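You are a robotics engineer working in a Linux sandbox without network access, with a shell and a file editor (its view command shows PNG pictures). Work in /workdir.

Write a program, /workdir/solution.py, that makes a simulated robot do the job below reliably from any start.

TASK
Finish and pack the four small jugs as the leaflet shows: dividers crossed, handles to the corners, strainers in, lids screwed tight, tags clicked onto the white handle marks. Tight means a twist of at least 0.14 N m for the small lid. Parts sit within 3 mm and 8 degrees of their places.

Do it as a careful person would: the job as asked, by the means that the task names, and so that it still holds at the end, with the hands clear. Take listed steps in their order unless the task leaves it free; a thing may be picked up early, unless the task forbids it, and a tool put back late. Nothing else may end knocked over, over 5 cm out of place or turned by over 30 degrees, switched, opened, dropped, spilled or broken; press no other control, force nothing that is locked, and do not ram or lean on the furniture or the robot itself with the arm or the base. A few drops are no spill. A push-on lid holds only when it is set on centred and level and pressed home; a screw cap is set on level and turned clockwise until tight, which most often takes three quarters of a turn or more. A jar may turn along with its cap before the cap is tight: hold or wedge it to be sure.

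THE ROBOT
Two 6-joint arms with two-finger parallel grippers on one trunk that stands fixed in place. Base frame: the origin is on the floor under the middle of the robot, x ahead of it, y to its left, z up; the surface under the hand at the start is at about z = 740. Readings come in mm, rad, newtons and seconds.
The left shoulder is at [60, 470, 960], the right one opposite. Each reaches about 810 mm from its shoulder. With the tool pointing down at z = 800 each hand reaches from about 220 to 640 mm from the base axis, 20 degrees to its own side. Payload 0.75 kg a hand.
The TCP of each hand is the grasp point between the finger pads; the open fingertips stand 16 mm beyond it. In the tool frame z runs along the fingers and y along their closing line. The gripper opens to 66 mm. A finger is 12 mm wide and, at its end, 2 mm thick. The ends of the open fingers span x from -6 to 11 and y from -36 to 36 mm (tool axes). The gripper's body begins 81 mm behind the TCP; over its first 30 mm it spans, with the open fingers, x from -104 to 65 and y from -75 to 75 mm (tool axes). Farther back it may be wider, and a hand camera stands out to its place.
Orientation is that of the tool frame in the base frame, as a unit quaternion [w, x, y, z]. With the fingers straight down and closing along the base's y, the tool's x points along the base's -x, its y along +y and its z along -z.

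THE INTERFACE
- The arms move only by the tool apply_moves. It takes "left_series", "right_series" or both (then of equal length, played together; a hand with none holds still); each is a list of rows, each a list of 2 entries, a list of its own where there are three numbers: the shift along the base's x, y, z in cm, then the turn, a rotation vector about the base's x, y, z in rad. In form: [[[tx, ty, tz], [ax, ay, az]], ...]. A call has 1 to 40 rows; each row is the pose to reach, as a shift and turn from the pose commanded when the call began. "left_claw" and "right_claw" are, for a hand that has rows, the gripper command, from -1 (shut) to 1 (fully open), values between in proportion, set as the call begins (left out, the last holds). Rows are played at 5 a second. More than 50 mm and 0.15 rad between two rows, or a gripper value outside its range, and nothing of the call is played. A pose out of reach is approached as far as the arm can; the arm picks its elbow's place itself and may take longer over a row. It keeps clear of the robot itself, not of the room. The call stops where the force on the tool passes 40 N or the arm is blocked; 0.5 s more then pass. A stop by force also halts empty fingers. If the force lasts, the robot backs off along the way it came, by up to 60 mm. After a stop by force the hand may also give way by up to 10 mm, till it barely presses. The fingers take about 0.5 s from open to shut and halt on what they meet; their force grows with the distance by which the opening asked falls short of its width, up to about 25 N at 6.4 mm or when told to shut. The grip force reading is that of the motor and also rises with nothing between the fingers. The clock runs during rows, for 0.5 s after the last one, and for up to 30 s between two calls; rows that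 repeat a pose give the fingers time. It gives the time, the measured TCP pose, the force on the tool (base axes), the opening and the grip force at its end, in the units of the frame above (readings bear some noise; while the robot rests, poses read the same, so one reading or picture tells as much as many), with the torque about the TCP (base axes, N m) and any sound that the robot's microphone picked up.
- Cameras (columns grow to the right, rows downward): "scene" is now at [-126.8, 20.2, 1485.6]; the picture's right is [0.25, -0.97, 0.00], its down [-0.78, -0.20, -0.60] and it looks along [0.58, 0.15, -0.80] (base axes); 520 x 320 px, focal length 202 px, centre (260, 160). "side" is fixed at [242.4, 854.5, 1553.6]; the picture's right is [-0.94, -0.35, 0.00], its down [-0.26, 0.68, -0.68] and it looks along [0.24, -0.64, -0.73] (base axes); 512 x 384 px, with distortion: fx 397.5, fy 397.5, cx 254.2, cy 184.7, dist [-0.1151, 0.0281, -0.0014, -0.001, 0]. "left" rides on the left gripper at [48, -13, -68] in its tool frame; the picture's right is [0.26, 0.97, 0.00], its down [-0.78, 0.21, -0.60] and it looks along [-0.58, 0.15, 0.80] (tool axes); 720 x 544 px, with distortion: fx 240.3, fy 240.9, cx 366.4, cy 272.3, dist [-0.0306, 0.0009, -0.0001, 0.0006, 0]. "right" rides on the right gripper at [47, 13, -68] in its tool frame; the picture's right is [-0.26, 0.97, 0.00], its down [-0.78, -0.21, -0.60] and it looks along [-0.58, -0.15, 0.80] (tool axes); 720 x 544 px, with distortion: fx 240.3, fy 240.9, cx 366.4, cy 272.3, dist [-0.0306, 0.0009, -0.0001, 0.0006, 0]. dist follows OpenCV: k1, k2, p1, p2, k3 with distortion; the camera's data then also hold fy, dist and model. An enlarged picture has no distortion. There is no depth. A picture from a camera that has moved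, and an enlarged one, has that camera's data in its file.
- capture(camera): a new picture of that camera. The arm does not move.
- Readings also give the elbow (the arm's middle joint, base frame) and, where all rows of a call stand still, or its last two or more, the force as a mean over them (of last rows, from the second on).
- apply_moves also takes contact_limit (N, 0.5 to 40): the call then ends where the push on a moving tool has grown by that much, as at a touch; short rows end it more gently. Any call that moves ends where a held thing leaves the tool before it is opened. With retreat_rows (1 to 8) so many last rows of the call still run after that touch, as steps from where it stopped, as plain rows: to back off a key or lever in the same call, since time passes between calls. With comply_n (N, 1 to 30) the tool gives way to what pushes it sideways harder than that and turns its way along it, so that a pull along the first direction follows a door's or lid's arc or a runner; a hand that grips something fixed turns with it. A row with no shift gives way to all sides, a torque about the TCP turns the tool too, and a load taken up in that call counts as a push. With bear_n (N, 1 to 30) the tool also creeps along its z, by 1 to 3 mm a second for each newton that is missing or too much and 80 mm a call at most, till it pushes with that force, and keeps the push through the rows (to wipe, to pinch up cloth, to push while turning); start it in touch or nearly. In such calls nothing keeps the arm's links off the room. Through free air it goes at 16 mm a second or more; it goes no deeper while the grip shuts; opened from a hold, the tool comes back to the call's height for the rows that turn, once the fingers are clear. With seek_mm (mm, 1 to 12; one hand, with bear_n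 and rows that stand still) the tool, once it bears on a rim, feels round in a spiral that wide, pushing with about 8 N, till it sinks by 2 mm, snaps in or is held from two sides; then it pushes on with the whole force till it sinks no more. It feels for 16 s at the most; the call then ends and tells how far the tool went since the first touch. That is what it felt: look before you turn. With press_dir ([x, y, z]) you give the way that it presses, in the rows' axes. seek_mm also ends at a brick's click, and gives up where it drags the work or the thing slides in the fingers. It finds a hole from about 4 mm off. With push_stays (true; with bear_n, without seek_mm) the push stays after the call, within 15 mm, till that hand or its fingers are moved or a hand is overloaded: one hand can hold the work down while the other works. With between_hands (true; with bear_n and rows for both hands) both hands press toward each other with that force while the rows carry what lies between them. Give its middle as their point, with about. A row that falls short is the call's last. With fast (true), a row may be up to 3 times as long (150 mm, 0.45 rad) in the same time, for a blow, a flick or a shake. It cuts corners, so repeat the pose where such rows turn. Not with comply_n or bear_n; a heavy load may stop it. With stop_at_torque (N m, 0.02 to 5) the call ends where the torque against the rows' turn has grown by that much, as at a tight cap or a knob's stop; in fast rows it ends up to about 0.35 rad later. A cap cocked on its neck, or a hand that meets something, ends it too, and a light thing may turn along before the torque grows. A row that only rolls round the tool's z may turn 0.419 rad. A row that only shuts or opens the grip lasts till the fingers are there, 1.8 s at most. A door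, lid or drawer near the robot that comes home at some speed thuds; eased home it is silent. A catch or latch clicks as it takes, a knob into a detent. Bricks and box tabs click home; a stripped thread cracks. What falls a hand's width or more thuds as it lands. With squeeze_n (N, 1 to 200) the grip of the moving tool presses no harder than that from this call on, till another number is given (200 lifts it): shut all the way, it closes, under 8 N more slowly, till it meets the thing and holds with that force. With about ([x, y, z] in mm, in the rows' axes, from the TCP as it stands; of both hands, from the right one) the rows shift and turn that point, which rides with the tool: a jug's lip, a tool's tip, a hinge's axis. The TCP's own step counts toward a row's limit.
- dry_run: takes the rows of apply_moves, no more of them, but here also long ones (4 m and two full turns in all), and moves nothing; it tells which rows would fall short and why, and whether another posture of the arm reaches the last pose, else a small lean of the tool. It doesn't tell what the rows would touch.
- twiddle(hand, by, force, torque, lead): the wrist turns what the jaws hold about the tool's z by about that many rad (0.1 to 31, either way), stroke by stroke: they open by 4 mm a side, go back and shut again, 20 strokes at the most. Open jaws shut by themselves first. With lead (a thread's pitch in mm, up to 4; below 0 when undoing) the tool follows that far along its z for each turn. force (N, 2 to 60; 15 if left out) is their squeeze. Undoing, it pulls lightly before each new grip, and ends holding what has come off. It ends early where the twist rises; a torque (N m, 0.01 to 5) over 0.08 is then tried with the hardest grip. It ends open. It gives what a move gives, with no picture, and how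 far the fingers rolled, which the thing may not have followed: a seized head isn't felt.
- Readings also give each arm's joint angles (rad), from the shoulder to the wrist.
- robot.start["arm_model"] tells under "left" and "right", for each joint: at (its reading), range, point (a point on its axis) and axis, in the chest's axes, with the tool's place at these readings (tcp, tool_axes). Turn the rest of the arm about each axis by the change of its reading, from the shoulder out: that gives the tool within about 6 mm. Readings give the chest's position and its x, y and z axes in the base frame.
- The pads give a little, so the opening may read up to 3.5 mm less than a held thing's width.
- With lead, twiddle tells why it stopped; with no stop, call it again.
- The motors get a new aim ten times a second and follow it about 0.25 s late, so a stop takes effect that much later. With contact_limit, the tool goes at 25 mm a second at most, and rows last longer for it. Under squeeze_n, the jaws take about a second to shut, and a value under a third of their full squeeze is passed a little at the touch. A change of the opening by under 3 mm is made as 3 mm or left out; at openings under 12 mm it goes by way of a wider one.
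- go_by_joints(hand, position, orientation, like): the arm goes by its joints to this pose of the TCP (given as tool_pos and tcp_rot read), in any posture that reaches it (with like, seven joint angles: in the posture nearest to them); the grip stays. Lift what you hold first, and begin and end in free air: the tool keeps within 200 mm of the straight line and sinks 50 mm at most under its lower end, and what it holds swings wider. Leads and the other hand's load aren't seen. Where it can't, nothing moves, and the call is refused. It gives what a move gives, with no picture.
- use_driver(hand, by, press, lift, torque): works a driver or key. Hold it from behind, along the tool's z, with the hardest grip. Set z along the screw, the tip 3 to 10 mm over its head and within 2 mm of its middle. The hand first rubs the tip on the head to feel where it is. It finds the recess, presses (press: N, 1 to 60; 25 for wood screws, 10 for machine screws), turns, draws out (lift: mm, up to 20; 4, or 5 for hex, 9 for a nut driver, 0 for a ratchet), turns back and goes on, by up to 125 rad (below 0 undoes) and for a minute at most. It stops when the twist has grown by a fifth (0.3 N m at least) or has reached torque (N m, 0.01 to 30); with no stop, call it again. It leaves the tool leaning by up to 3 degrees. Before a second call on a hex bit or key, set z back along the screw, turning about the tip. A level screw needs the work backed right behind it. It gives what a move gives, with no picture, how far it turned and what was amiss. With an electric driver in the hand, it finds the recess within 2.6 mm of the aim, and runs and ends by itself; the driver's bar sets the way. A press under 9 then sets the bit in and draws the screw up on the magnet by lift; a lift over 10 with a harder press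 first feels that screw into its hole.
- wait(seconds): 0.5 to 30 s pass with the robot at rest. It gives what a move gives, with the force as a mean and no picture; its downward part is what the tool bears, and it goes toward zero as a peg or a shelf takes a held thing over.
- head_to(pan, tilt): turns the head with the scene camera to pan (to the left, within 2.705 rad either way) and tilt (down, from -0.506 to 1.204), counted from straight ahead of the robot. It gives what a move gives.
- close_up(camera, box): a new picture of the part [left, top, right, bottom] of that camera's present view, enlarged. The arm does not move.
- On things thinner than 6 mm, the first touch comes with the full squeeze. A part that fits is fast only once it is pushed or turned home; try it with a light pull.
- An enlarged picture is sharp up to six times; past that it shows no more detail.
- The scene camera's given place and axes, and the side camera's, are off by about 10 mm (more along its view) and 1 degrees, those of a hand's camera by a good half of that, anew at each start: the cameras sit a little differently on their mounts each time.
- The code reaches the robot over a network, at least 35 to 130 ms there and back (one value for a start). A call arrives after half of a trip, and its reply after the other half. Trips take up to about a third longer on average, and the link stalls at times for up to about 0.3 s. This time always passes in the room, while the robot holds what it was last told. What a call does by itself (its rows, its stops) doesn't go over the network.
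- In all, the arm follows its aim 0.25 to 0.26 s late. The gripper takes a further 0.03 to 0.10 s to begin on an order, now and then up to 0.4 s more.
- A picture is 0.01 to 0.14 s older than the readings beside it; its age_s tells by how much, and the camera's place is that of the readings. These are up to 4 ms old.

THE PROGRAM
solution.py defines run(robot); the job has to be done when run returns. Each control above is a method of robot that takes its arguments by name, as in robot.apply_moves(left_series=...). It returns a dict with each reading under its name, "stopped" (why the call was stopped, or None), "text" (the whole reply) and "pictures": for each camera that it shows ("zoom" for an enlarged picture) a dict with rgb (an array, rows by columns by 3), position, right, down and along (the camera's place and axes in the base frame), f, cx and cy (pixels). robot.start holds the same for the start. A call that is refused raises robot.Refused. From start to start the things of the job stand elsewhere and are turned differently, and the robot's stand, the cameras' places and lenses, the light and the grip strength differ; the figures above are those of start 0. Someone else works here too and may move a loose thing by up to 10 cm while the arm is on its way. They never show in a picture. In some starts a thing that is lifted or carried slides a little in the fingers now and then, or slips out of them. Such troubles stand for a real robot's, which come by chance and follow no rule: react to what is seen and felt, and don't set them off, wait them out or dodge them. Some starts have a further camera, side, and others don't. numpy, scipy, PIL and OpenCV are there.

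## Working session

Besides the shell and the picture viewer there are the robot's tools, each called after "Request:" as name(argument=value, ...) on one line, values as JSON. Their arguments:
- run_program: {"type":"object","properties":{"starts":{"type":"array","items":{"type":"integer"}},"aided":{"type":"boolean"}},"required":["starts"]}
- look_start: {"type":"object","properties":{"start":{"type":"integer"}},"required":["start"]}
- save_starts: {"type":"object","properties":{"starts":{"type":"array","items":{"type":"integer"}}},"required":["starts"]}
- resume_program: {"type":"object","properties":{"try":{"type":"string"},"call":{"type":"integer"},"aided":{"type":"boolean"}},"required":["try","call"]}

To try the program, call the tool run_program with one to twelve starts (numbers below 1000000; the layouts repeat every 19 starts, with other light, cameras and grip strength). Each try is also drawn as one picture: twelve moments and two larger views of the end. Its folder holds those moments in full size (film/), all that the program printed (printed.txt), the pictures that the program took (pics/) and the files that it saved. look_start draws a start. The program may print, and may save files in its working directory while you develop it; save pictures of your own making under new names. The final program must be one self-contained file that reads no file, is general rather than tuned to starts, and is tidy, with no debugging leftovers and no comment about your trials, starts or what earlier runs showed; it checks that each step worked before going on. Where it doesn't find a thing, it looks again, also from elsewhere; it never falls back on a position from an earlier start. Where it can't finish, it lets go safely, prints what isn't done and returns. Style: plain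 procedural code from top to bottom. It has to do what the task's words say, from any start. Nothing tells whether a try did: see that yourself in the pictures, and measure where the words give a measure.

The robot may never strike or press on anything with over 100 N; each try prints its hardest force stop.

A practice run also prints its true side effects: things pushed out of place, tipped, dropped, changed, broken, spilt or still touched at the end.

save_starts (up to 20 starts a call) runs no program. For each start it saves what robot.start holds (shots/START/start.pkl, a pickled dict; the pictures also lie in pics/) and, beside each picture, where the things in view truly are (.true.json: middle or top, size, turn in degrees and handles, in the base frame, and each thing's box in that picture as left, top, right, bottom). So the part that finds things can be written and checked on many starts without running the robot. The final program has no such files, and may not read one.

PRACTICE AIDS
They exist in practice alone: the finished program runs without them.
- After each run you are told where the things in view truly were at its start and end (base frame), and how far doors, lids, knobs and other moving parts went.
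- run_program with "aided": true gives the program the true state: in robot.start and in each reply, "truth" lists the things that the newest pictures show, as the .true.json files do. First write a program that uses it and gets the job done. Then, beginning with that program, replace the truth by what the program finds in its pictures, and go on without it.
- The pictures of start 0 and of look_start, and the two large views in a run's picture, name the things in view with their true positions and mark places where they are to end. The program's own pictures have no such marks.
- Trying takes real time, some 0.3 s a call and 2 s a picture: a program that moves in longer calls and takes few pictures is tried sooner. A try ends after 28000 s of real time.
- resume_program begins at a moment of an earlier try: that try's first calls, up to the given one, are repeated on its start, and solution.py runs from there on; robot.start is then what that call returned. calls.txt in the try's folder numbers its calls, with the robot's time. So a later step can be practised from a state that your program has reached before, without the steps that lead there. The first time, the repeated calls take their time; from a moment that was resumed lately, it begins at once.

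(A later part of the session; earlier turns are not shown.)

```bash
cd /workdir && cat src/40_shapes.py src/45_find.py src/50_calibrate.py src/55_space.py
```

```text
# ---------------------------------------------------------------- shapes

TIP = 16.0                      # the fingertips' z in the tool's frame
PAD_BACK, PAD_FRONT = -1.55, 8.4
PAD = (PAD_BACK + PAD_FRONT) / 2


def finger_section(depth):
    """The corners of the left finger at a depth behind its tip, with the fingers shut."""
    return [(x, y, TIP - depth) for x in (PAD_BACK - 0.356 * depth, PAD_FRONT + 0.2 * depth)
            for y in (0.1 * depth, 1.9 + 0.443 * depth)]


FINGER_CORNERS = (finger_section(0) + finger_section(62),
                  finger_section(34) + finger_section(62) + [(x, y, z) for x, z in ((26, -32), (26, -48), (20, -81), (-22, -81))
                                                             for y in (7, 32)])
FINGER = {side: [hull(np.array(corners) * (1, side, 1)) for corners in FINGER_CORNERS] for side in (1, -1)}
HAND_BODY = (((-104, -75, -111), (65, 75, -81)), ((30, -35, -90), (68, 35, -58)), ((-45, -45, -230), (45, 45, -111)))
BODY = [box(*corners) for corners in HAND_BODY]


def hand_solids(pose, opening, whole):
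    return [(FINGER[side], pose @ shift(y=side * opening / 2)) for side in (1, -1)] + [(BODY, pose)] * whole


def finger_outline(opening):
    rows = []
    for side in (1, -1):
        near, far, farther = ((np.array(finger_section(depth)) + (0, opening / 2, 0)) * (1, side, 1) for depth in (0, 28, 50))
        rows += [segment(near[3], far[3], (0.3, side, 0.3), "dark", 2), segment(near[0], farther[0], (-1, -side, 0), "dark", 3),
                 segment(near[0], near[2], (0, -side, 1), "dark", 1.5)]
    return np.concatenate(rows)


def facing(eye, half, step):
    """Angles round a turned shape on the side toward the eye."""
    return np.degrees(np.arctan2(eye[1], eye[0])) + np.arange(-half, half + 1, step)


# Each thing has its origin in the middle of its foot; a tag and the rail have it in the middle of their top.
OUTER, INNER, WALL_TOP, FLOOR = 125.5, 121.5, 100.0, 4.0
CARD_LENGTH, CARD_HEIGHT, CARD_HALF, FLAP = 120.0, 90.0, 1.5, 28.0
RIM, MARK, CELL = 172.3, (-52.0, 0.0, 169.6), 53.8
JUG_BODY = ((0, 41), (7, 43.4), (30, 44), (50, 43.9), (70, 43.3), (90, 42), (110, 38.9), (132, 31.3))
CAP_LOW, CAP_TOP, STRAINER_TOP, CLIP = 13.4, 26.0, 54.0, 2.5
LEVER = [(3.9, 5.7, 29.5), (-32, 7.1, 31), (-41, 5.8, 31), (-43.9, 3, 31)]
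LEVER += [(x, -y, z) for x, y, z in LEVER[::-1]]


def carton_outline(eye):
    rows = [polygon(rectangle((-OUTER, OUTER), (-OUTER, OUTER), WALL_TOP), "card top", 7),
            polygon(rectangle((-INNER, INNER), (-INNER, INNER), WALL_TOP), "bright", 7, -1)]
    for out in radial((0, 90, 180, 270)):
        if eye @ out > OUTER + 30:
            along = OUTER * np.cross(UP, out)
            rows.append(segment(OUTER * out - along, OUTER * out + along, -UP, "card", 14))
    return np.concatenate(rows)


def divider_outline(flap, eye):
    """flap: the side (1 or -1) to which the flap at +x is folded; 1 has its slot above, -1 below."""
    rows = []
    for end in (1, -1):
        x, inner, y = end * CARD_LENGTH, end * (CARD_LENGTH - 2 * CARD_HALF), end * flap
        for side in (1, -1):
            rows.append(segment((6 * end, side * CARD_HALF, CARD_HEIGHT), (inner, side * CARD_HALF, CARD_HEIGHT),
                                (0, side, 0), "card top", 5))
            if side * eye[1] > 20:
                rows.append(segment((6 * end, side * CARD_HALF, 0), (inner, side * CARD_HALF, 0), -UP, "any", 8))
        if flap > 0:
            rows.append(segment((5.5 * end, -1, CARD_HEIGHT), (5.5 * end, 1, CARD_HEIGHT), (-end, 0, 0), "card top", 0.4))
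        else:
            near = np.copysign(CARD_HALF, eye[1])
            rows.append(segment((2 * end, near, 8), (2 * end, near, 44), (-end, 0, 0), "bright", 4))
        corners = ((x, -y * CARD_HALF), (x, y * FLAP), (inner, y * FLAP), (inner, y * CARD_HALF))
        for a, b, out in zip(corners, corners[1:], ((end, 0, 0), (0, y, 0), (-end, 0, 0))):
            rows.append(segment((*a, CARD_HEIGHT), (*b, CARD_HEIGHT), out, "card top", 2.5))
        for corner, first, second in zip(corners, ((0, -y), (end, 0), (0, y)), ((end, 0), (0, y), (-end, 0))):
            shows = np.array([first, second]) @ (eye[:2] - corner) > 0
            if shows[0] != shows[1]:
                rows.append(segment((*corner, 3), (*corner, CARD_HEIGHT - 3), (*np.add(first, second), 0), "any", 6))
    return np.concatenate(rows)


def divider_solids(flap):
    return [box((-CARD_LENGTH, -CARD_HALF, 0), (CARD_LENGTH, CARD_HALF, CARD_HEIGHT))] + [
        box((end * (CARD_LENGTH - 2 * CARD_HALF), 0, 0), (end * CARD_LENGTH, end * flap * FLAP, CARD_HEIGHT))
        for end in (1, -1)]


def jug_outline(eye):
    angles, near = np.arange(0, 360, 8.0), facing(eye, 64, 8)
    rows = [circle(29.3, RIM, angles[(angles > 30) & (angles < 330) & (abs(angles - 180) > 16)], "grey top"),
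            circle(22.8, RIM, angles[5:-4], "bright", (-1, 0)), circle(15.3, 157.5, angles[::2], "dark"),
            flanks(((141, 29.5), (169, 29.5)), eye, "grey", 5), flanks(JUG_BODY[1:], eye, "pink", 6),
            circle(30.4, 132.4, near, "pink", (0, 1)), circle(43.4, 7, near, "pink", (0, -1)),
            polygon(rectangle((-56.5, -47.4), (-6.35, 6.35), MARK[2]), "bright", 3)]
    for side in (1, -1):
        rows.append(segment((-32, 7 * side, 167), (-64, 7 * side, 167), (0, side, 0), "grey top", 3))
        if abs(eye[1]) < 0.3 * abs(eye[0] + 79):
            rows.append(segment((-79, 7 * side, 65), (-79, 7 * side, 145), (0, side, 0), "grey", 8))
    return np.concatenate(rows)


def lid_outline(eye):
    angles = np.arange(0, 360, 8.0)
    rows = [circle(29.5, CAP_TOP, angles[abs(angles - 180) > 20], "bright"), polygon(LEVER, "grey", 2.5),
            flanks(((CAP_LOW + 1, 29.5), (CAP_TOP - 2, 29.5)), eye, "red", 3), flanks(((1, 22.2), (12, 22.2)), eye, "grey", 3)]
    if eye[2] < np.hypot(*eye[:2]):
        rows.append(circle(29.5, CAP_LOW, facing(eye, 64, 8), "red", (0, -1)))
    return np.concatenate(rows)


def strainer_outline(eye):
    angles = np.arange(0, 360, 10.0)
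    return np.concatenate([circle(21.2, STRAINER_TOP, angles, "any"), circle(12.7, STRAINER_TOP, angles[::2], "any"),
                           flanks(((4, 13.8), (46, 13.8)), eye, "grey", 3)])


def tag_outline(eye):
    rows = [polygon(rectangle((-4.05, 4.05), (-10.65, 10.65), 0), "yellow", 1.5),
            segment((-4.05, -10.65, -21.6), (4.05, -10.65, -21.6), -UP, "yellow", 2)]
    rows += [segment((4.05 * side, -10.65, -3), (4.05 * side, -10.65, -21), (side, 0, 0), "yellow", 2) for side in (1, -1)]
    if eye[1] < -30:
        out = radial(np.arange(110, 431, 10))[:, (0, 2, 1)]
        rows.append(edge(18 * out + (0, -10.7, -37.1), np.cross(out, (0, 1, 0)), out, "any"))
    return np.concatenate(rows)


def rail_outline(eye):
    return np.concatenate([polygon(rectangle((-123, 123), (-7, 7), 0), "grey top", 5)])


OUTLINES = {"carton": carton_outline, "divider": lambda eye: divider_outline(1, eye),
            "cross divider": lambda eye: divider_outline(-1, eye), "jug": jug_outline, "lid": lid_outline,
            "strainer": strainer_outline, "tag": tag_outline, "rail": rail_outline}
SOLIDS = {"carton": [hull(carry(turn("z", angle), list(itertools.product((INNER, OUTER), (-OUTER, OUTER), (0, WALL_TOP)))))
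                     for angle in (0, 90, 180, 270)],
          "divider": divider_solids(1), "cross divider": divider_solids(-1),
          "jug": [turned(*JUG_BODY[1::2], (0, 42)), turned((132, 29.5), (156, 29.5)), box((-84, -7, 58), (-74.5, 7, 152)),
                  hull([(x, y, z) for x, z in ((-28, 169), (-65, 169), (-79, 162), (-84, 150), (-28, 152)) for y in (7, -7)]),
                  hull([(44, 0, RIM), (26, 13, RIM), (26, -13, RIM), (28, 0, 152)])]
                 + [turned((156, 26), (156, 29.3), (RIM, 26), (RIM, 29.3), angles=(a, a + 20, a + 40)) for a in range(0, 360, 40)],
          "lid": [turned((0, 22.2), (CAP_LOW, 22.2)), turned((CAP_LOW, 29.5), (CAP_TOP, 29.5)), box((-43.9, -6, 27), (3.9, 6, 30.5))],
          "strainer": [turned((0, 12), (3, 13.8), (52, 13.8)), turned((52.3, 21.2), (STRAINER_TOP, 21.2))],
          "tag": [box((-4, -10.65, -CLIP), (4, 10.65, 0)), box((-4, -10.65, -21.6), (4, -8.2, 0)), box((-4, 8.2, -14), (4, 10.65, 0)),
                  hull([(18 * x, y, 18 * z - 37.1) for x, z, _ in radial(range(0, 360, 30)) for y in (-10.7, -8.7)])],
          "rail": [box((-123, -7, -9), (123, 7, 0))] + [box((110 * end, -9, -66), (128 * end, 9, -9)) for end in (1, -1)]}
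# The height of each kind's top face above its origin, and of its origin above the table at the start.
TOPS = {"carton": (WALL_TOP, 0), "divider": (CARD_HEIGHT, 0), "cross divider": (CARD_HEIGHT, 0), "jug": (RIM, 0),
        "lid": (CAP_TOP, 0), "strainer": (STRAINER_TOP, 0), "tag": (0, 68.0), "rail": (0, 68.0 - CLIP)}


# ---------------------------------------------------------------- finding things

def top_outline(kind):
    """The level edges at the top of a thing."""
    rows = OUTLINES[kind](1000 * UP)
    rows = rows[(np.abs(rows[:, 2] - TOPS[kind][0]) < 6) & (np.abs(rows[:, 5]) < 0.3)]
    return rows[::len(rows) // 90 + 1]


def edge_maps(view, colours, grid, blur):
    """Over a level grid, how well the picture shows an edge of each pair of colours that faces each of 16 ways."""
    pixels = project(view, grid)
    right, down = slopes_at(view, pixels, blur)
    by_x, by_y = (np.nan_to_num(np.gradient(pixels, axis=axis)).astype(np.float32) for axis in (0, 1))
    both = np.einsum("ijk,ijk->ij", right, right) + np.einsum("ijk,ijk->ij", down, down) + 1e-5
    maps = np.zeros((len(colours), 16, *both.shape), np.float32)
    for way, (x, y, _) in enumerate(radial(np.arange(8) * 22.5).astype(np.float32)):
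        along = unit(x * by_y - y * by_x)
        step = right * along[..., 1:] - down * along[..., :1]
        size = np.sqrt(np.einsum("ijk,ijk->ij", step, step))
        strength = (size ** 2 / both) ** 2 * size / (size + 0.12)
        for k, pair in enumerate(colours.astype(np.float32)):
            first, second = step @ pair[:3] / (size + 1e-4), step @ pair[3:] / (size + 1e-4)
            maps[k, way] = strength * np.clip(5 * np.maximum(first, second) - 0.5, 0, 1)
            maps[k, way + 8] = strength * np.clip(-5 * np.minimum(first, second) - 0.5, 0, 1)
    return maps


def candidates(views, kind, z, low, high, yaws, step=2.0):
    """Poses of a kind with its origin at a height, inside an area, best first with their scores."""
    rows = top_outline(kind)
    border = int(np.linalg.norm(rows[:, :2], axis=1).max() / step) + 2
    xs, ys = (np.arange(a - border * step, b + border * step, step) for a, b in zip(low, high))
    grid = np.stack(np.meshgrid(xs, ys, [z + TOPS[kind][0]], indexing="ij"), -1)[:, :, 0]
    colours, which = np.unique(rows[:, 9:], axis=0, return_inverse=True)
    total, weight = 0.0, np.full(grid.shape[:2], 0.3, np.float32)
    for view in views:
        coarse = grid[::3, ::3].reshape(-1, 3)
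        shown = in_sight(view, {"kind": kind}, shift(z=-999), coarse).reshape(grid[::3, ::3].shape[:2])
        shown = cv2.resize(shown.astype(np.float32), None, fx=3, fy=3)[:len(xs), :len(ys)]
        if shown.mean() > 0.08:
            away = np.linalg.norm(grid - view["pose"][:3, 3], axis=-1)
            trust = shown * np.minimum(1, (view["focus"][0] / away) ** 2).astype(np.float32)
            blur = max(0.8, round(0.4 * step * view["focus"][0] / away[shown > 0].min()))
            total = total + trust * edge_maps(view, colours, grid, blur)
            weight += trust
    if np.ndim(total) == 0:
        return []
    total /= weight
    best = np.zeros((2, len(xs) - 2 * border, len(ys) - 2 * border), np.float32)
    for yaw in yaws:
        placed = moved(turn("z", yaw), rows)
        across = np.cross(placed[:, 3:6], UP)
        across *= np.sign((across * placed[:, 6:9]).sum(1, keepdims=True))
        ways = np.round(np.degrees(np.arctan2(across[:, 1], across[:, 0])) / 22.5).astype(int) % 16
        score = np.zeros_like(best[0])
        for colour, way, (i, j) in zip(which.ravel(), ways, np.round(placed[:, :2] / step).astype(int) + border):
            score += total[colour, way, i:i + score.shape[0], j:j + score.shape[1]]
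        best[1][score > best[0]] = yaw
        best[0] = np.maximum(best[0], score)
    found = []
    for _ in range(8):
        i, j = np.unravel_index(best[0].argmax(), best[0].shape)
        found.append((standing(xs[i + border], ys[j + border], z, best[1, i, j]), best[0, i, j] / len(rows)))
        cv2.circle(best[0], (int(j), int(i)), int(min(border, 40 / step)), 0, -1)
    return found


# ---------------------------------------------------------------- calibration

# Places of the tool (x, y, z, yaw, lean, toward) from which the hand cameras see the table from many sides.
SURVEY = {"left": ((380, 40, 1015, -32, 18, -139), (372, 0, 1000, -26, 25, -98), (420, 200, 1000, 40, 20, 0),
                   (550, 165, 985, 14, 12, -22), (540, 227, 992, -93, 19, 53), (384, 208, 1047, -81, 28, 8),
                   (460, 450, 1000, -22, 24, -90), (524, 495, 1000, -33, 23, -53), (420, 540, 1060, 5, 5, 0)),
          "right": ((331, -132, 944, 41, 6, -22), (411, -73, 941, 79, 11, 13), (506, -135, 922, 8, 29, 121),
                    (521, -153, 905, 72, 17, -38), (510, -284, 1012, 61, 27, 55), (390, -172, 1028, -2, 18, -43))}
REST = {"left": pointing((260, 520, 1080), 0), "right": pointing((250, -440, 1020), 0)}


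def adjust_mount(hand, views):
    """Sets a hand camera's mount so that the fingers are where its pictures show them."""
    fingers, arm = {"kind": "fingers", "pose": np.eye(4)}, world[hand]
    for reach, step in ((18, 1.5), (1.5, 0.5)):
        own = [dict(view, pose=arm["mount"]) for view in views]
        grid = np.arange(-reach, reach + 0.1, step)
        shifts = np.array(list(itertools.product(grid, grid, grid)))
        total = sum(scores(view, fingers, np.eye(4), shifts, 1.6 * step) for view in own)
        arm["mount"] = shift(*-shifts[total.argmax()]) @ arm["mount"]
    nudge, information, found = fit([dict(view, pose=arm["mount"]) for view in views], fingers, (3, 3, 3, 0.5, 0.5, 0.5), 1.5)
    if found < 0.4:
        raise Trouble("the %s camera does not show its fingers" % hand)
    arm["mount"] = inverse(twist(nudge)) @ arm["mount"]
    return information / len(views)


def calibrate():
    """Measures how the joints' readings and the hand cameras' mounts are off."""
    views, known = [], {}
    for hand in HANDS:
        follow(hand, arc(hand, tool(hand), REST[hand]))
    for hand in HANDS:
        for k, place in enumerate(SURVEY[hand]):
            follow(hand, arc(hand, tool(hand), pointing(place[:3], *place[3:])), claw=-0.1 if k % 3 == 1 else 1.0)
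            views.append(look(hand))
        follow(hand, arc(hand, tool(hand), REST[hand]), claw=1.0)
        known[hand] = adjust_mount(hand, [view for view in views if view["camera"] == hand])
    errors, fitting = adjust_arms(views, known)
    if fitting < 200:
        raise Trouble("the hand cameras show too little to measure the arms")
    for hand, error in zip(HANDS, errors):
        world[hand]["zero"] = np.radians(error[:6])
        world[hand]["mount"] = twist(error[6:]) @ world[hand]["mount"]
        trace("mount", hand, between(world[hand]["given mount"], world[hand]["mount"]))  # DBG
    for view in views:
        hand = view["camera"]
        view["tools"][hand] = chain(hand, view["joints"] + world[hand]["zero"])[2]
        view["pose"] = view["tools"][hand] @ world[hand]["mount"]
    return views


# ---------------------------------------------------------------- room to move

DOTS = {kind: dotted(solids, 4) for kind, solids in SOLIDS.items()}
LOAD_DOTS = {kind: dotted(solids, 8) for kind, solids in SOLIDS.items()}
FINGER_DOTS, BODY_DOTS = dotted(FINGER[1], 5), dotted(BODY, 12)
ROOMY = 30.0


def things(*kinds):
    return [thing for thing in world["things"] if thing["kind"] in kinds]


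def rests_on(thing, support):
    return thing is not None and (thing is support or rests_on(thing["on"], support))


def other_hand(hand):
    return HANDS[1 - HANDS.index(hand)]


def hand_dots(hand, pose, opening):
    """Balls (x, y, z, radius) that make up a hand and its forearm."""
    finger = FINGER_DOTS + (0, opening / 2, 0)
    elbow, wrist = chain(hand, joints_for(hand, pose))[0][2:4]
    parts = ((carry(pose, np.r_[finger, finger * (1, -1, 1)]), 0), (carry(pose, BODY_DOTS), 3),
             (np.linspace(elbow, wrist, 12), 40))
    return np.concatenate([np.c_[dots, np.full(len(dots), radius)] for dots, radius in parts])


def obstacles(hand, *skipped):
    """What a hand has to keep clear of: the things that it doesn't hold, and the other hand."""
    dots = [carry(thing["pose"], DOTS[thing["kind"]]) for thing in world["things"]
            if not any(thing is one for one in skipped + (world[hand]["held"],))]
    other = other_hand(hand)
    dots.append(hand_dots(other, tool(other), gap(other))[:, :3])
    return cKDTree(np.concatenate(dots), balanced_tree=False, compact_nodes=False)


def clearance(tree, balls):
    near = tree.query(balls[:, :3], distance_upper_bound=ROOMY + 40)[0]
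    return min(ROOMY, (np.minimum(near, balls[:, 2] - TABLE) - balls[:, 3]).min())


def room(hand, pose, opening, tree):
    """The clearance of a hand at a pose, along with what it holds."""
    balls, held = hand_dots(hand, pose, opening), world[hand]["held"]
    if held:
        dots = carry(pose @ held["grasp"], LOAD_DOTS[held["kind"]])
        balls = np.r_[balls, np.c_[dots, np.zeros(len(dots))]]
    return clearance(tree, balls)


def within_reach(hand, pose, inward=0.0):
    """A pose, drawn toward the shoulder as far as is needed to reach it."""
    back = -radial(bearing(hand, carry(pose, (0, 0, -HAND_LENGTH))))[0]
    for distance in np.arange(inward, inward + 200, 4):
        if leeway(hand, shift(*distance * back) @ pose) > 0:
            break
    return shift(*distance * back) @ pose


def clear_above(hand, pose):
    """A pose, raised till the hand and its load have room there."""
    tree = obstacles(hand)
    for rise in range(0, 240, 15):
        raised = within_reach(hand, shift(z=rise) @ pose)
        if room(hand, raised, gap(hand), tree) >= 20:
            break
    return raised


def route(hand, goal, opening):
    """Tool poses that lead to a goal clear of everything: up, across and down."""
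    start, tree = tool(hand), obstacles(hand)
    ends = [(pose[:3, 3], room(hand, pose, opening, tree)) for pose in (start, goal)]
    lowest = min(start[2, 3], goal[2, 3])
    for inward, rise in itertools.product((0, 100), (0, 30, 60, 100, 140, 180, 220, 260, 300)):
        up, over = (within_reach(hand, shift(z=max(0, lowest + rise - pose[2, 3])) @ pose, inward) for pose in (start, goal))
        poses = line(start, up) + arc(hand, up, over) + [over] + line(over, goal, 20)
        joints = np.degrees([joints_for(hand, pose) for pose in poses])
        if np.abs(np.diff(joints, axis=0)).max() > 40 or min(leeway(hand, pose) for pose in poses) < -3:
            continue
        if all(room(hand, pose, opening, tree) >= min(20, *(free - 2 + 0.25 * np.linalg.norm(pose[:3, 3] - place) for place, free in ends))
               for pose in poses[::-1]):
            trace("route", hand, inward, rise, len(poses), [free for _, free in ends])  # DBG
            return poses
    raise Trouble("the %s hand finds no free way" % hand)


def travel(hand, goal, opening=None):
    """Takes the tool to a pose round whatever is in the way, setting the fingers' opening as it goes."""
    if opening is None:
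        follow(hand, route(hand, goal, gap(hand)))
    else:
        follow(hand, route(hand, goal, max(opening, gap(hand))), claw=opening / 33 - 1)


def rest(hand):
    if np.linalg.norm(between(tool(hand), REST[hand])[:3]) > 30:
        travel(hand, REST[hand])
```

```bash
cd /workdir && cat src/58_locate.py src/60_grasp.py src/70_dividers.py src/72_jugs.py; cat dev/dbg.py dev/e5.py dev/e6.py dev/e7.py dev/e8.py lg.sh sv.py dev/off.py
```

```text
# ---------------------------------------------------------------- keeping track of the things

ROUND = np.arange(0, 360, 10)
# For each kind: how many there are, the turns that are searched, and the least score of a find.
STOCK = {"carton": (1, np.arange(-45, 45, 1), 0.3), "divider": (1, np.arange(-180, 0, 1), 0.3),
         "cross divider": (1, np.arange(-180, 0, 1), 0.3), "jug": (4, ROUND, 0.28), "lid": (4, ROUND, 0.25),
         "strainer": (4, (0,), 0.4), "rail": (1, np.arange(-110, -70, 1), 0.3), "tag": (4, (-90,), 0.22)}
WORKTOP = np.array([(260, -400), (780, 740)])
LOOKOUTS = {"left": ((420, 560, 1060, 20, 5, 20), (560, 560, 1060, 0, 12, 0), (480, 330, 1080, -30, 10, -30),
                     (380, 120, 1020, -50, 15, -50)),
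            "right": ((380, -280, 960, 10, 0, 0), (400, -60, 960, 50, 8, 50), (560, -240, 980, 20, 12, 20),
                      (560, -110, 980, 40, 20, 40))}


def relocate(thing, pose):
    """Gives a thing a new pose; what rests on it goes along."""
    change = pose @ inverse(thing["pose"])
    for other in world["things"]:
        if rests_on(other, thing):
            other["pose"] = twist(untwist(change @ other["pose"]))


def unclaimed(found, kind, but=None):
    """Those of the candidates that are good enough, and not where another thing of the sort is known to be."""
    sort = ("divider", "cross divider") if "divider" in kind else (kind,)
    taken = [thing["pose"][:2, 3] for thing in things(*sort) if thing is not but]
    return [pose for pose, score in found
            if score > STOCK[kind][2] and all(np.linalg.norm(pose[:2, 3] - place) > 25 for place in taken)]


def refine(views, thing):
    """Fits a standing thing to the views that show it best."""
    def shown(view):
        return len(drawn(view, thing, thing["pose"])) / np.linalg.norm(view["pose"][:3, 3] - thing["pose"][:3, 3])

    views = sorted(views, key=shown)[-5:]
    pose = nudged(thing["pose"], fit(views, thing, (3, 3, 3, 0.1, 0.1, 3), 4)[0])
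    thing["pose"] = standing(*pose[:3, 3], yaw_of(pose))


def take_stock(views):
    """Finds all things of the job; where some are missing, it looks again from elsewhere."""
    for attempt in range(3):
        for kind, (count, yaws, _) in STOCK.items():
            area = WORKTOP
            if kind == "tag":
                area = [rail["pose"][:2, 3] + ((-20, -140), (20, 140)) for rail in things("rail")]
                area = area[0] if area else None
            if len(things(kind)) < count and area is not None:
                found = candidates(views, kind, TABLE + TOPS[kind][1], *area, yaws)
                trace("found", kind, *["(%d %d %d: %.2f)" % (p[0, 3], p[1, 3], yaw_of(p), s) for p, s in found[:count + 2]])  # DBG
                for pose in unclaimed(found, kind)[:count - len(things(kind))]:
                    thing = {"kind": kind, "pose": pose, "on": None}
                    world["things"].append(thing)
                    refine(views, thing)
        missing = [kind for kind in STOCK if len(things(kind)) < STOCK[kind][0]]
        if not missing:
            return
        views = []
        for hand in HANDS:
            for place in LOOKOUTS[hand]:
                lookout = within_reach(hand, pointing(place[:3], *place[3:]), 50 * attempt)
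                follow(hand, arc(hand, tool(hand), lookout))
                views.append(look(hand))
            follow(hand, arc(hand, tool(hand), REST[hand]))
    raise Trouble("not found: " + ", ".join(missing))


def bounds(thing, pose, margin):
    dots = LOAD_DOTS[thing["kind"]]
    return carry(pose, list(itertools.product(*zip(dots.min(0) - margin, dots.max(0) + margin))))


def holder(thing):
    return next((hand for hand in HANDS if world[hand]["held"] is thing), None)


def put(view, thing, pose):
    """Notes where a view shows a thing."""
    hand = holder(thing)
    if hand:
        thing["grasp"] = inverse(view["tools"][hand]) @ pose
    relocate(thing, pose)


def match(view, thing, reach, yaws):
    """Moves a thing to where a view shows it, if that is within reach (mm) of where it was thought to be."""
    before, held = pose_in(view, thing), holder(thing)
    pose, best = before, 0.0
    for searching in (False, True):
        put(view, thing, before)
        if searching:
            put(view, thing, nudged(before, search([view], thing, reach, yaws, 1.5 if reach > 4 else 1.0)[0]))
        nudge, _, found = fit([view], thing, (2, 2, 2, 3, 3, 3) if held else (3, 3, 0.8, 0.15, 0.15, 3), 2.5)
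        if found > max(best + 0.03, 0.45):
            pose, best = nudged(thing["pose"], nudge), found
        if found > 0.92:
            break
    trace("match", thing["kind"], pose[:3, 3], float(yaw_of(pose)), float(tilt_of(pose)), "by", between(before, pose), "found", float(best), float(found))  # DBG
    put(view, thing, pose if held else standing(*pose[:3, 3], yaw_of(pose)))
    return best > 0


def spot(hand, thing, reach=8.0):
    """Takes a close look at a standing thing; tells whether it is near where it was thought to be."""
    yaws = {"jug": (-8, -4, 0, 4, 8), "lid": (-12, -6, 0, 6, 12), "strainer": (0,), "tag": (0,)}.get(thing["kind"], (-1.5, -0.7, 0, 0.7, 1.5))
    return match(look(hand, bounds(thing, thing["pose"], reach)), thing, reach, yaws)


def find_again(hand, thing):
    """Searches for a thing that has been moved, first from here and then from other places."""
    kind, place = thing["kind"], thing["pose"][:3, 3].copy()
    z = TABLE + TOPS[kind][1]
    for k in range(6):
        if k:
            heading = bearing(hand, place) + (0, 0, 40, -40, 0, 60)[k]
            above = (place[0], place[1], max(z + TOPS[kind][0] + 130 + 15 * k, 960))
            travel(hand, clear_above(hand, pointing(above, heading, 10, heading)))
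        view = look(hand)
        found = candidates([view], kind, z, place[:2] - 130 - 25 * k, place[:2] + 130 + 25 * k, STOCK[kind][1])
        trace("found", kind, *["(%d %d %d: %.2f)" % (p[0, 3], p[1, 3], yaw_of(p), s) for p, s in found[:5]])  # DBG
        before = thing["pose"]
        for pose in unclaimed(found, kind, thing)[:2]:
            relocate(thing, pose)
            if match(view, thing, 4, (0,)):
                return
            relocate(thing, before)
    raise Trouble("a %s is not to be found" % kind)


def in_place(hand, thing, within=3.0):
    """Looks for a thing; tells whether it was within so many mm of where it was thought to be."""
    before = thing["pose"]
    if not spot(hand, thing):
        if holder(thing):
            raise Trouble("the %s is not in the hand" % thing["kind"])
        find_again(hand, thing)
    return np.linalg.norm((thing["pose"] - before)[:2, 3]) < within


def check_hold(hand):
    """Measures how the held thing sits in the fingers."""
    thing = world[hand]["held"]
    view = look(hand, bounds(thing, tool(hand) @ thing["grasp"], 5))
    for _ in range(2):
        pose = pose_in(view, thing)
        nudge, _, found = fit([view], thing, (2, 2, 2, 3, 3, 3), 3.5)
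        put(view, thing, nudged(pose, nudge))
    trace("hold", thing["kind"], "pose", thing["pose"][:3, 3], float(yaw_of(thing["pose"])), "tilt", float(tilt_of(thing["pose"])), "found", float(found))  # DBG
    return found > 0.4


# ---------------------------------------------------------------- choosing grasps

# For each kind, its width between the fingers and the opening with which they come.
WIDTHS = {"carton": (4, 24), "divider": (3, 22), "cross divider": (3, 22), "jug": (59, 66), "lid": (59, 66),
          "strainer": (42.4, 56), "tag": (21.3, 35)}
HOVER = 55.0


def pinch(point, yaw, lean, depth):
    """The tool's pose that has a point between the pads, so far behind the tips."""
    return pointing(point, yaw, lean, yaw) @ shift(-PAD, 0, depth - TIP)


def grasps(kind):
    """The tool's poses for holding a kind, in its frame, each with a cost."""
    leans = (0, 8, -8, 16, -16, 24, 32)
    if "divider" in kind:
        flap = 1 if kind == "divider" else -1
        spots = [((x * end, 0, CARD_HEIGHT - 8), 0, x / 30) for x in (28, 50, 75, 98) for end in (1, -1)]
        spots += [((end * (CARD_LENGTH - CARD_HALF), end * flap * 17, CARD_HEIGHT - 8), 90, 4) for end in (1, -1)]
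        depth = 12
    elif kind == "jug":
        spots, depth = [((0, 0, RIM - 10), yaw, abs(yaw) / 20) for yaw in (0, 15, -15, 30, -30)], 12
    elif kind == "lid":
        spots, depth = [((0, 0, 20), yaw, abs(yaw) / 40) for yaw in (0, 20, -20, 40, -40)], 3.5
    elif kind == "strainer":
        spots, depth = [((0, 0, STRAINER_TOP - 1), yaw, 0) for yaw in range(0, 180, 20)], 7
    else:
        spots, depth = [((0, 0, -5), 0, 0)], 4
    return [(pinch(point, yaw + flip, lean, depth), cost + abs(lean) / 10)
            for point, yaw, cost in spots for flip in (0, 180) for lean in leans]


def reach_cost(hand, pose, rise):
    """How awkward a pose is for the arm, also when raised; infinite where it is out of reach."""
    spare = min(leeway(hand, pose), leeway(hand, shift(z=rise) @ pose))
    return np.inf if spare < 0 else max(0, 16 - spare) / 6


def room_cost(hand, pose, opening, tree):
    free = min(clearance(tree, hand_dots(hand, shift(z=z) @ pose, opening)) for z in (0, 25))
    return np.inf if free < 3.5 else max(0, 14 - free) / 3


def best_grasp(hand, thing, start, goals, rise, allowed=lambda grasp: True):
    """The cheapest way for a hand to take a thing from a pose to one of the goals: cost, grasp and goal.

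    rise: from how high above it the goal is approached. The cost is infinite where there is no way.
    """
    width, opening = WIDTHS[thing["kind"]]
    tree, options, best = obstacles(hand, thing), [], (np.inf, None, None)
    for grasp, cost in grasps(thing["kind"]):
        cost += reach_cost(hand, start @ grasp, 35)
        if cost < np.inf and allowed(grasp):
            options += [(cost + reach_cost(hand, goal @ grasp, rise), grasp, goal) for goal in goals]
    for cost, grasp, goal in sorted(options, key=lambda option: option[0])[:250]:
        if cost >= best[0]:
            break
        cost += room_cost(hand, start @ grasp, opening, tree) + room_cost(hand, goal @ grasp, min(opening, width + 8), tree)
        if cost < best[0]:
            best = (cost, grasp, goal)
    return best


# ---------------------------------------------------------------- picking up and setting down

def above(hand, pose, height):
    return within_reach(hand, shift(z=height) @ pose)


def force(hand):
    return np.array(world["reply"][hand + "_ft_force"])


def lower(hand, pose, point=(0, 0, 0), step=10.0, beyond=0.0, push=7.0):
    """Goes down to a pose, or so many mm beyond, in corrected steps; gives the height that is left.

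    It ends where it is held up with a push (N), and the arm then eases off.
    """
    arm = world[hand]
    bands = arm["bias"].copy(), arm["way"].copy()
    for _ in range(30):
        height = tool(hand)[2, 3] - pose[2, 3]
        if height + beyond < 1.2:
            break
        down = min(step, height + beyond, max(4.0, height - 2) if beyond else step)
        servo(hand, shift(z=height - down) @ pose, point)
        if height - (tool(hand)[2, 3] - pose[2, 3]) > 0.6 * down or force(hand)[2] < 4.5:
            bands = arm["bias"].copy(), arm["way"].copy()
        elif force(hand)[2] > push:
            height = tool(hand)[2, 3] - pose[2, 3]
            arm["bias"], arm["way"] = bands
            drive(hand, [command(hand, joints_now(hand), arm["way"])])
            return height
    return tool(hand)[2, 3] - pose[2, 3]


def close_on(hand, thing, grasp):
    """Brings the fingers round a thing and shuts them; False if it was elsewhere or is not held."""
    width, opening = WIDTHS[thing["kind"]]
    sunk = TOPS[thing["kind"]][0] - carry(grasp, (PAD, 0, TIP))[2]
    travel(hand, above(hand, thing["pose"] @ grasp, sunk + HOVER), opening)
    if not in_place(hand, thing, 9):
        return False
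    go(hand, above(hand, thing["pose"] @ grasp, sunk + 20), 15)
    if not in_place(hand, thing, 4):
        return False
    servo(hand, shift(z=sunk + 10) @ thing["pose"] @ grasp)
    settle(hand, shift(z=sunk + 7) @ thing["pose"] @ grasp, 1.3)
    if lower(hand, thing["pose"] @ grasp) < 4 and abs(grip(hand, 0) - width + 1.5) < 3.5:
        if holder(thing):
            world[holder(thing)]["held"] = None
        world[hand]["held"], thing["on"] = thing, None
        thing["grasp"] = inverse(tool(hand)) @ thing["pose"]
        thing["grasp"] = shift(y=-carry(thing["grasp"], carry(grasp, (PAD, 0, TIP)))[1]) @ thing["grasp"]
        return True
    grip(hand, opening)
    go(hand, above(hand, tool(hand), sunk + HOVER), 15)
    return False


def let_go(hand, opening, rise):
    """Opens the fingers and draws them straight up."""
    thing, world[hand]["held"] = world[hand]["held"], None
    if thing:
        thing["pose"] = standing(*thing["pose"][:3, 3], yaw_of(thing["pose"]))
    grip(hand, opening)
    go(hand, above(hand, tool(hand), rise), 8)


def holding(hand, pose):
    """The tool's pose that has the held thing at a pose."""
    return pose @ inverse(world[hand]["held"]["grasp"])


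def pick(hand, thing, plan):
    """Takes a thing up with the grasp that the plan gives, and gives the plan's goal."""
    for _ in range(6):
        cost, grasp, goal = plan()
        if cost == np.inf:
            break
        trace("PICK", hand, thing["kind"], float(cost), grasp[:3, 3], "lean", float(tilt_of(grasp)), "yaw", float(yaw_of(grasp)))  # DBG
        if close_on(hand, thing, grasp):
            return goal
    raise Trouble("the %s hand could not take a %s" % (hand, thing["kind"]))


# ---------------------------------------------------------------- dividers

def divider_places(divider):
    first = -90 if divider["kind"] == "divider" else 0
    return [things("carton")[0]["pose"] @ standing(0, 0, FLOOR, first + flip) for flip in (0, 180)]


def fetch_divider(divider):
    """The right hand takes a divider by one end and passes it to the left one, which holds it near its middle."""
    meetings = [standing(340, 30, 885, yaw) for yaw in (90, -90)]
    meeting = pick("right", divider, lambda: best_grasp("right", divider, divider["pose"], meetings, 0, lambda grasp: abs(carry(grasp, (PAD, 0, 4))[0]) > 90
                                                        and carry(divider["pose"] @ grasp, (0, 0, 0))[1] < divider["pose"][1, 3]))
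    go("right", above("right", tool("right"), 30), 10)
    check_hold("right")
    travel("right", holding("right", min(meetings, key=lambda pose: holding("right", pose)[1, 3])))
    check_hold("right")
    place = pick("left", divider, lambda: best_grasp("left", divider, divider["pose"], divider_places(divider), 110))
    let_go("right", 24, 45)
    rest("right")
    return place


def insert_divider(divider, place):
    """One lower corner goes in first and is set against its wall; then the other one follows."""
    carton = things("carton")[0]
    local = inverse(carton["pose"]) @ place

    def posed(along, height, tilt):
        corner = shift(CARD_LENGTH)
        return holding("left", carton["pose"] @ local @ shift(along, 0, height) @ corner @ turn("y", tilt) @ inverse(corner))

    rim = WALL_TOP - FLOOR
    for _ in range(4):
        travel("left", posed(-5, rim + 25, 4))
        check_hold("left")
        if in_place("left", carton):
            break
    foot = carry(divider["grasp"], (0, 0, 0))
    settle("left", posed(-5, rim + 10, 4), 1.2, foot)
    lower("left", posed(-5, rim - 8, 4), foot)
    settle("left", posed(1.5, rim - 10, 4), 1.0, foot, 3)
    look("left")  # DBG
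    servo("left", posed(1.5, rim - 12, 2), foot)
    servo("left", posed(1.5, rim - 14, 0), foot)
    look("left")  # DBG
    left = lower("left", posed(0, 0, 0), foot, 14, 6)
    trace("LEFT", float(left))  # DBG
    let_go("left", 16, 70)
    divider["on"] = carton
    spot("left", carton)
    spot("left", divider)
    trace("RESULT", between(carton["pose"] @ local, divider["pose"]))  # DBG


# ---------------------------------------------------------------- jugs

# The cells in the order of filling, farthest from the left arm first, as places in the carton.
CELLS = [standing(CELL * x, CELL * y, FLOOR, np.degrees(np.arctan2(-y, -x))) for x, y in ((1, -1), (1, 1), (-1, -1), (-1, 1))]


def pack_jug(cell):
    carton = things("carton")[0]
    rim = WALL_TOP - FLOOR

    def plan(jug):
        return best_grasp("left", jug, jug["pose"], [carton["pose"] @ cell], rim + 12)

    def posed(inward, height):
        return holding("left", carton["pose"] @ cell @ shift(inward, 0, height))

    jug = min((jug for jug in things("jug") if jug["on"] is None), key=lambda jug: plan(jug)[0])
    pick("left", jug, lambda: plan(jug))
    go("left", above("left", tool("left"), 30), 8)
    check_hold("left")
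    for _ in range(4):
        travel("left", within_reach("left", posed(3.5, rim + 22)))
        check_hold("left")
        if in_place("left", carton):
            break
    foot = jug["grasp"][:3, 3]
    settle("left", posed(3.5, rim + 8), 2.0, foot)
    lower("left", posed(3.5, 20), foot, 16)
    check_hold("left")
    spot("left", carton)
    servo("left", posed(1, 11), foot)
    settle("left", posed(0, 5), 0.8, foot, 10, 2.5)
    trace("LEFT", between(carton["pose"] @ cell, jug["pose"]))  # DBG
    jug["pose"] = shift(z=carton["pose"][2, 3] + FLOOR - jug["pose"][2, 3]) @ jug["pose"]
    let_go("left", 66, 75)
    jug["on"] = carton
    spot("left", carton)
    spot("left", jug)
    trace("RESULT", between(carton["pose"] @ cell, jug["pose"]))  # DBG


import pickle as _pickle, time as _time
_log = {"n": 0, "f": None, "t0": _time.time()}
def _fmt(a):
    if isinstance(a, np.ndarray): return np.array2string(a, precision=2, suppress_small=True, max_line_width=250).replace("\n", "")
    if isinstance(a, float): return "%.2f" % a
    return str(a)
def trace(*a):
    if _log.get("off"):
        if _log["off"] == "print": print(*map(_fmt, a))
        return
    if _log["f"] is None: _log["f"] = open("log.txt", "w")
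    r = world["reply"]
    if a[0] == "play":
        h = a[1]; _log["calls"] = _log.get("calls", 0) + 1
        extra = [l for l in r["text"].split("\n") if not l.startswith(("t:", "left", "right", "chest", "head"))]
        a = a + ("at", tool(h)[:3, 3], "lag", between(world[h]["aim"], read_pose(h)), "F", r[h + "_ft_force"], "M", r[h + "_moment"], "gap", gap(h), r[h + "_gripper_force"], extra or "")
    _log["f"].write("%.1f " % r.get("t", -1) + " ".join(map(_fmt, a)) + "\n"); _log["f"].flush()
def keep(view):
    if _log.get("off"): return
    _log["n"] += 1; view["n"] = _log["n"]
    st = {k: world[k] for k in world if k not in ("robot", "reply", "cov")}
    _pickle.dump({"view": dict(view, rgb=cv2.imencode(".png", view["rgb"])[1]), "world": st, "reply": {k: v for k, v in world["reply"].items() if k not in ("pictures", "arm_model")}}, open("v%03d.pkl" % _log["n"], "wb"))
    trace("view", _log["n"], view["camera"])
import faulthandler as _fh
_LIMIT = 2700
def _watch():
    if _log.get("off"): return
    if _time.time() - _log["t0"] > _LIMIT: raise SystemExit("watchdog: total time")
    _fh.dump_traceback_later(240, exit=True)
class _Counted:
    """counts calls, keeps truth"""
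    def __init__(s, robot): s._r = robot; s.start = robot.start; s.Refused = robot.Refused
    def __getattr__(s, name):
        f = getattr(s._r, name)
        def call(**kw):
            _watch(); r = f(**kw); _log["call"] = _log.get("call", 0) + 1
            if r.get("truth"): _log["truth"] = r["truth"]
            _log["last"] = r
            return r
        return call
def checkpoint(name):
    if _log.get("off"): return
    st = {k: world[k] for k in world if k not in ("robot", "reply", "cov")}
    _pickle.dump({"world": st, "call": _log.get("call", 0), "n": _log["n"], "reply": {k: v for k, v in world["reply"].items() if k not in ("pictures", "arm_model")}}, open("cp_%s.pkl" % name, "wb"))
    trace("checkpoint", name, "call", _log.get("call", 0))
def begin(robot):
    """dev entry: set up afresh or from an embedded checkpoint"""
    _watch(); robot = _Counted(robot)
    if _RESUME is None:
        set_up(robot); return None
    import base64
    d = _pickle.loads(base64.b64decode(_RESUME)); world.clear(); world.update(d["world"]); world.update(robot=robot, reply=d["reply"])
    _log["call"] = d["call"]; _log["n"] = d["n"]
    return d
_RESUME = None
def run(robot):
    begin(robot)
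    take_stock(calibrate())
    checkpoint('stock')
    carton=things('carton')[0]; d=things('divider')[0]
    # servo trials in free air
    for hand,P in (('left',pointing((460,210,900),-90)),('left',pointing((514,156,940),-30)),('left',pointing((406,264,940),-30)),('right',pointing((400,-130,860),40))):
        travel(hand,shift(z=30)@P); trace('TRIAL',between(tool(hand),shift(z=30)@P))
        settle(hand,shift(z=22)@P); trace('LOWER'); lower(hand,P,step=6)
        if hand=='left' and P[0,3]==406: rest('left')
    rest('right')
def run(robot):
    begin(robot)
    try:
        for kind in ('divider','cross divider'):
            d=things(kind)[0]
            insert_divider(d,fetch_divider(d))
            checkpoint(kind[:3])
    except Trouble as e: print('TROUBLE',e)
def run(robot):
    begin(robot)
    carton=things('carton')[0]
    for d in things('divider','cross divider'): d['pose']=divider_places(d)[0]
    try:
        for k,cell in enumerate(CELLS):
            pack_jug(cell)
            checkpoint('jug%d'%k)
    except Trouble as e: print('TROUBLE',e)
def run(robot):
    begin(robot); h='left'
    travel(h,pointing((500,170,990),-30)); go(h,pointing((500,170,960),-30))
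    R=[]
    for j,st in ((4,.1),(3,.1),(0,.04),(2,.15),(1,.15)):
        q=joints_for(h,world[h]['aim'])
        for d in [1]*10+[-1]*20+[1]*10:
            q=q.copy(); q[j]+=np.radians(st*d); play(h,[chain(h,q)[2]]); R.append((j,q,read_joints(h)))
    _pickle.dump(R,open('R.pkl','wb'))
#!/bin/bash
# lg.sh run [from-pattern] : compact log
sed -n "/${2:-.}/,\$p" runs/$1/log.txt | grep -v -E "^[0-9.]+ (${3:-servo|view|search|fit}) " | sed 's/  */ /g; s/\[ /[/g; s/ \]/]/g' | sed -E 's/ lag \[[^]]*\]//; s/ M \[[^]]*\]//' | cut -c1-${4:-170}
# sv.py run n n n ... : views with outlines -> /tmp/m.png
exec(open('/workdir/dev/off.py').read()); exec(open('/workdir/dev/shape.py').read())
_log['off']=True
run=sys.argv[1]; ims=[]; sc=float(os.environ.get('SC',.6)); raw=os.environ.get('RAW')
for n in sys.argv[2:]:
    v=loadv('runs/'+run,int(n)); im=v['rgb'].copy() if raw else show(v); cv2.putText(im,n,(5,25),0,.8,(255,255,0),2); ims.append(im)
tile(ims,int(os.environ.get('C',3)),sc=sc)
# offline access to the sources
import glob,pickle,sys,os
os.environ.setdefault('OMP_NUM_THREADS','1'); os.environ.setdefault('OPENBLAS_NUM_THREADS','1')
exec(compile(''.join(open(f).read() for f in sorted(glob.glob('/workdir/src/*.py')))+open('/workdir/dev/dbg.py').read(),'all','exec'))
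_log['off']='print'
np.set_printoptions(suppress=True,linewidth=200,precision=2)
class FakeRobot: pass
def fake(start):
    r=FakeRobot(); r.start=pickle.load(open(f'/workdir/shots/{start%19}/start.pkl','rb')); set_up(r)
def old(f):
    p=pickle.load(open(f,'rb')); world['reply']=p['state']
    cam=min(HANDS,key=lambda h:np.linalg.norm(p['position']-p['state'][h+'_tool_pos']))
    return view_of(cam,p)
def loadv(run,n):
    d=pickle.load(open(f'{run}/v{n:03d}.pkl','rb')); world.update(d['world']); world['reply']=d['reply']
    v=d['view']; v['rgb']=cv2.imdecode(v['rgb'],1); return v
```

View /workdir/start0/pics/000_scene.png

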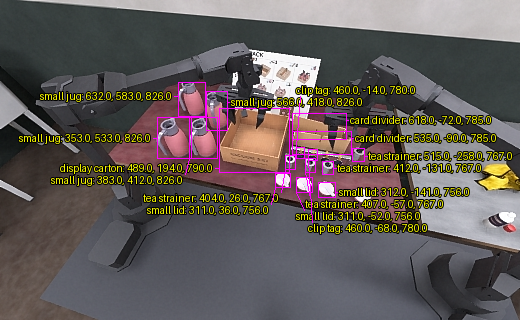

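View /workdir/start0/pics/000_side.png

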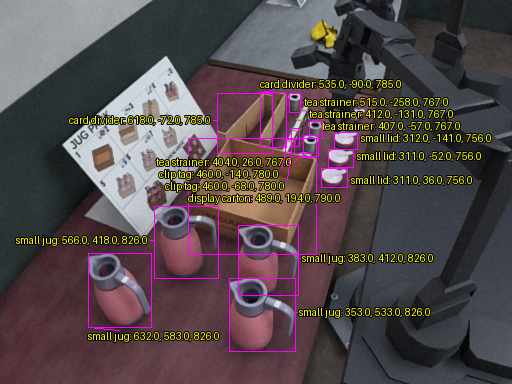

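```bash
cd /workdir; ls runs runs/016_start0 | head -120; ls runs/016_start0/film
```

```text
runs:
002_start0
003_start0
004_start0
005_start3
005_start6
005_start8
006_start10
006_start5
007_start10
007_start11
007_start12
007_start13
008_start0
008_start6
009_start0
010_start0
011_start0
012_start0
012_start10
013_start0
014_start0
015_start10
016_start0

runs/016_start0:
calls.txt
cp_jug0.pkl
cp_jug1.pkl
cp_jug2.pkl
cp_jug3.pkl
film
film.png
log.txt
pics
printed.txt
solution.py
v040.pkl
v041.pkl
v042.pkl
v043.pkl
v044.pkl
v045.pkl
v046.pkl
v047.pkl
v048.pkl
v049.pkl
v050.pkl
v051.pkl
v052.pkl
v053.pkl
v054.pkl
v055.pkl
v056.pkl
v057.pkl
v058.pkl
v059.pkl
v060.pkl
v061.pkl
v062.pkl
v063.pkl
v064.pkl
v065.pkl
v066.pkl
v067.pkl
v068.pkl
v069.pkl
v070.pkl
v071.pkl
v072.pkl
v073.pkl
v074.pkl
v075.pkl
00_214s.png
01_226s.png
02_240s.png
03_253s.png
04_270s.png
05_288s.png
06_304s.png
07_321s.png
08_338s.png
09_356s.png
10_379s.png
11_395s.png
```

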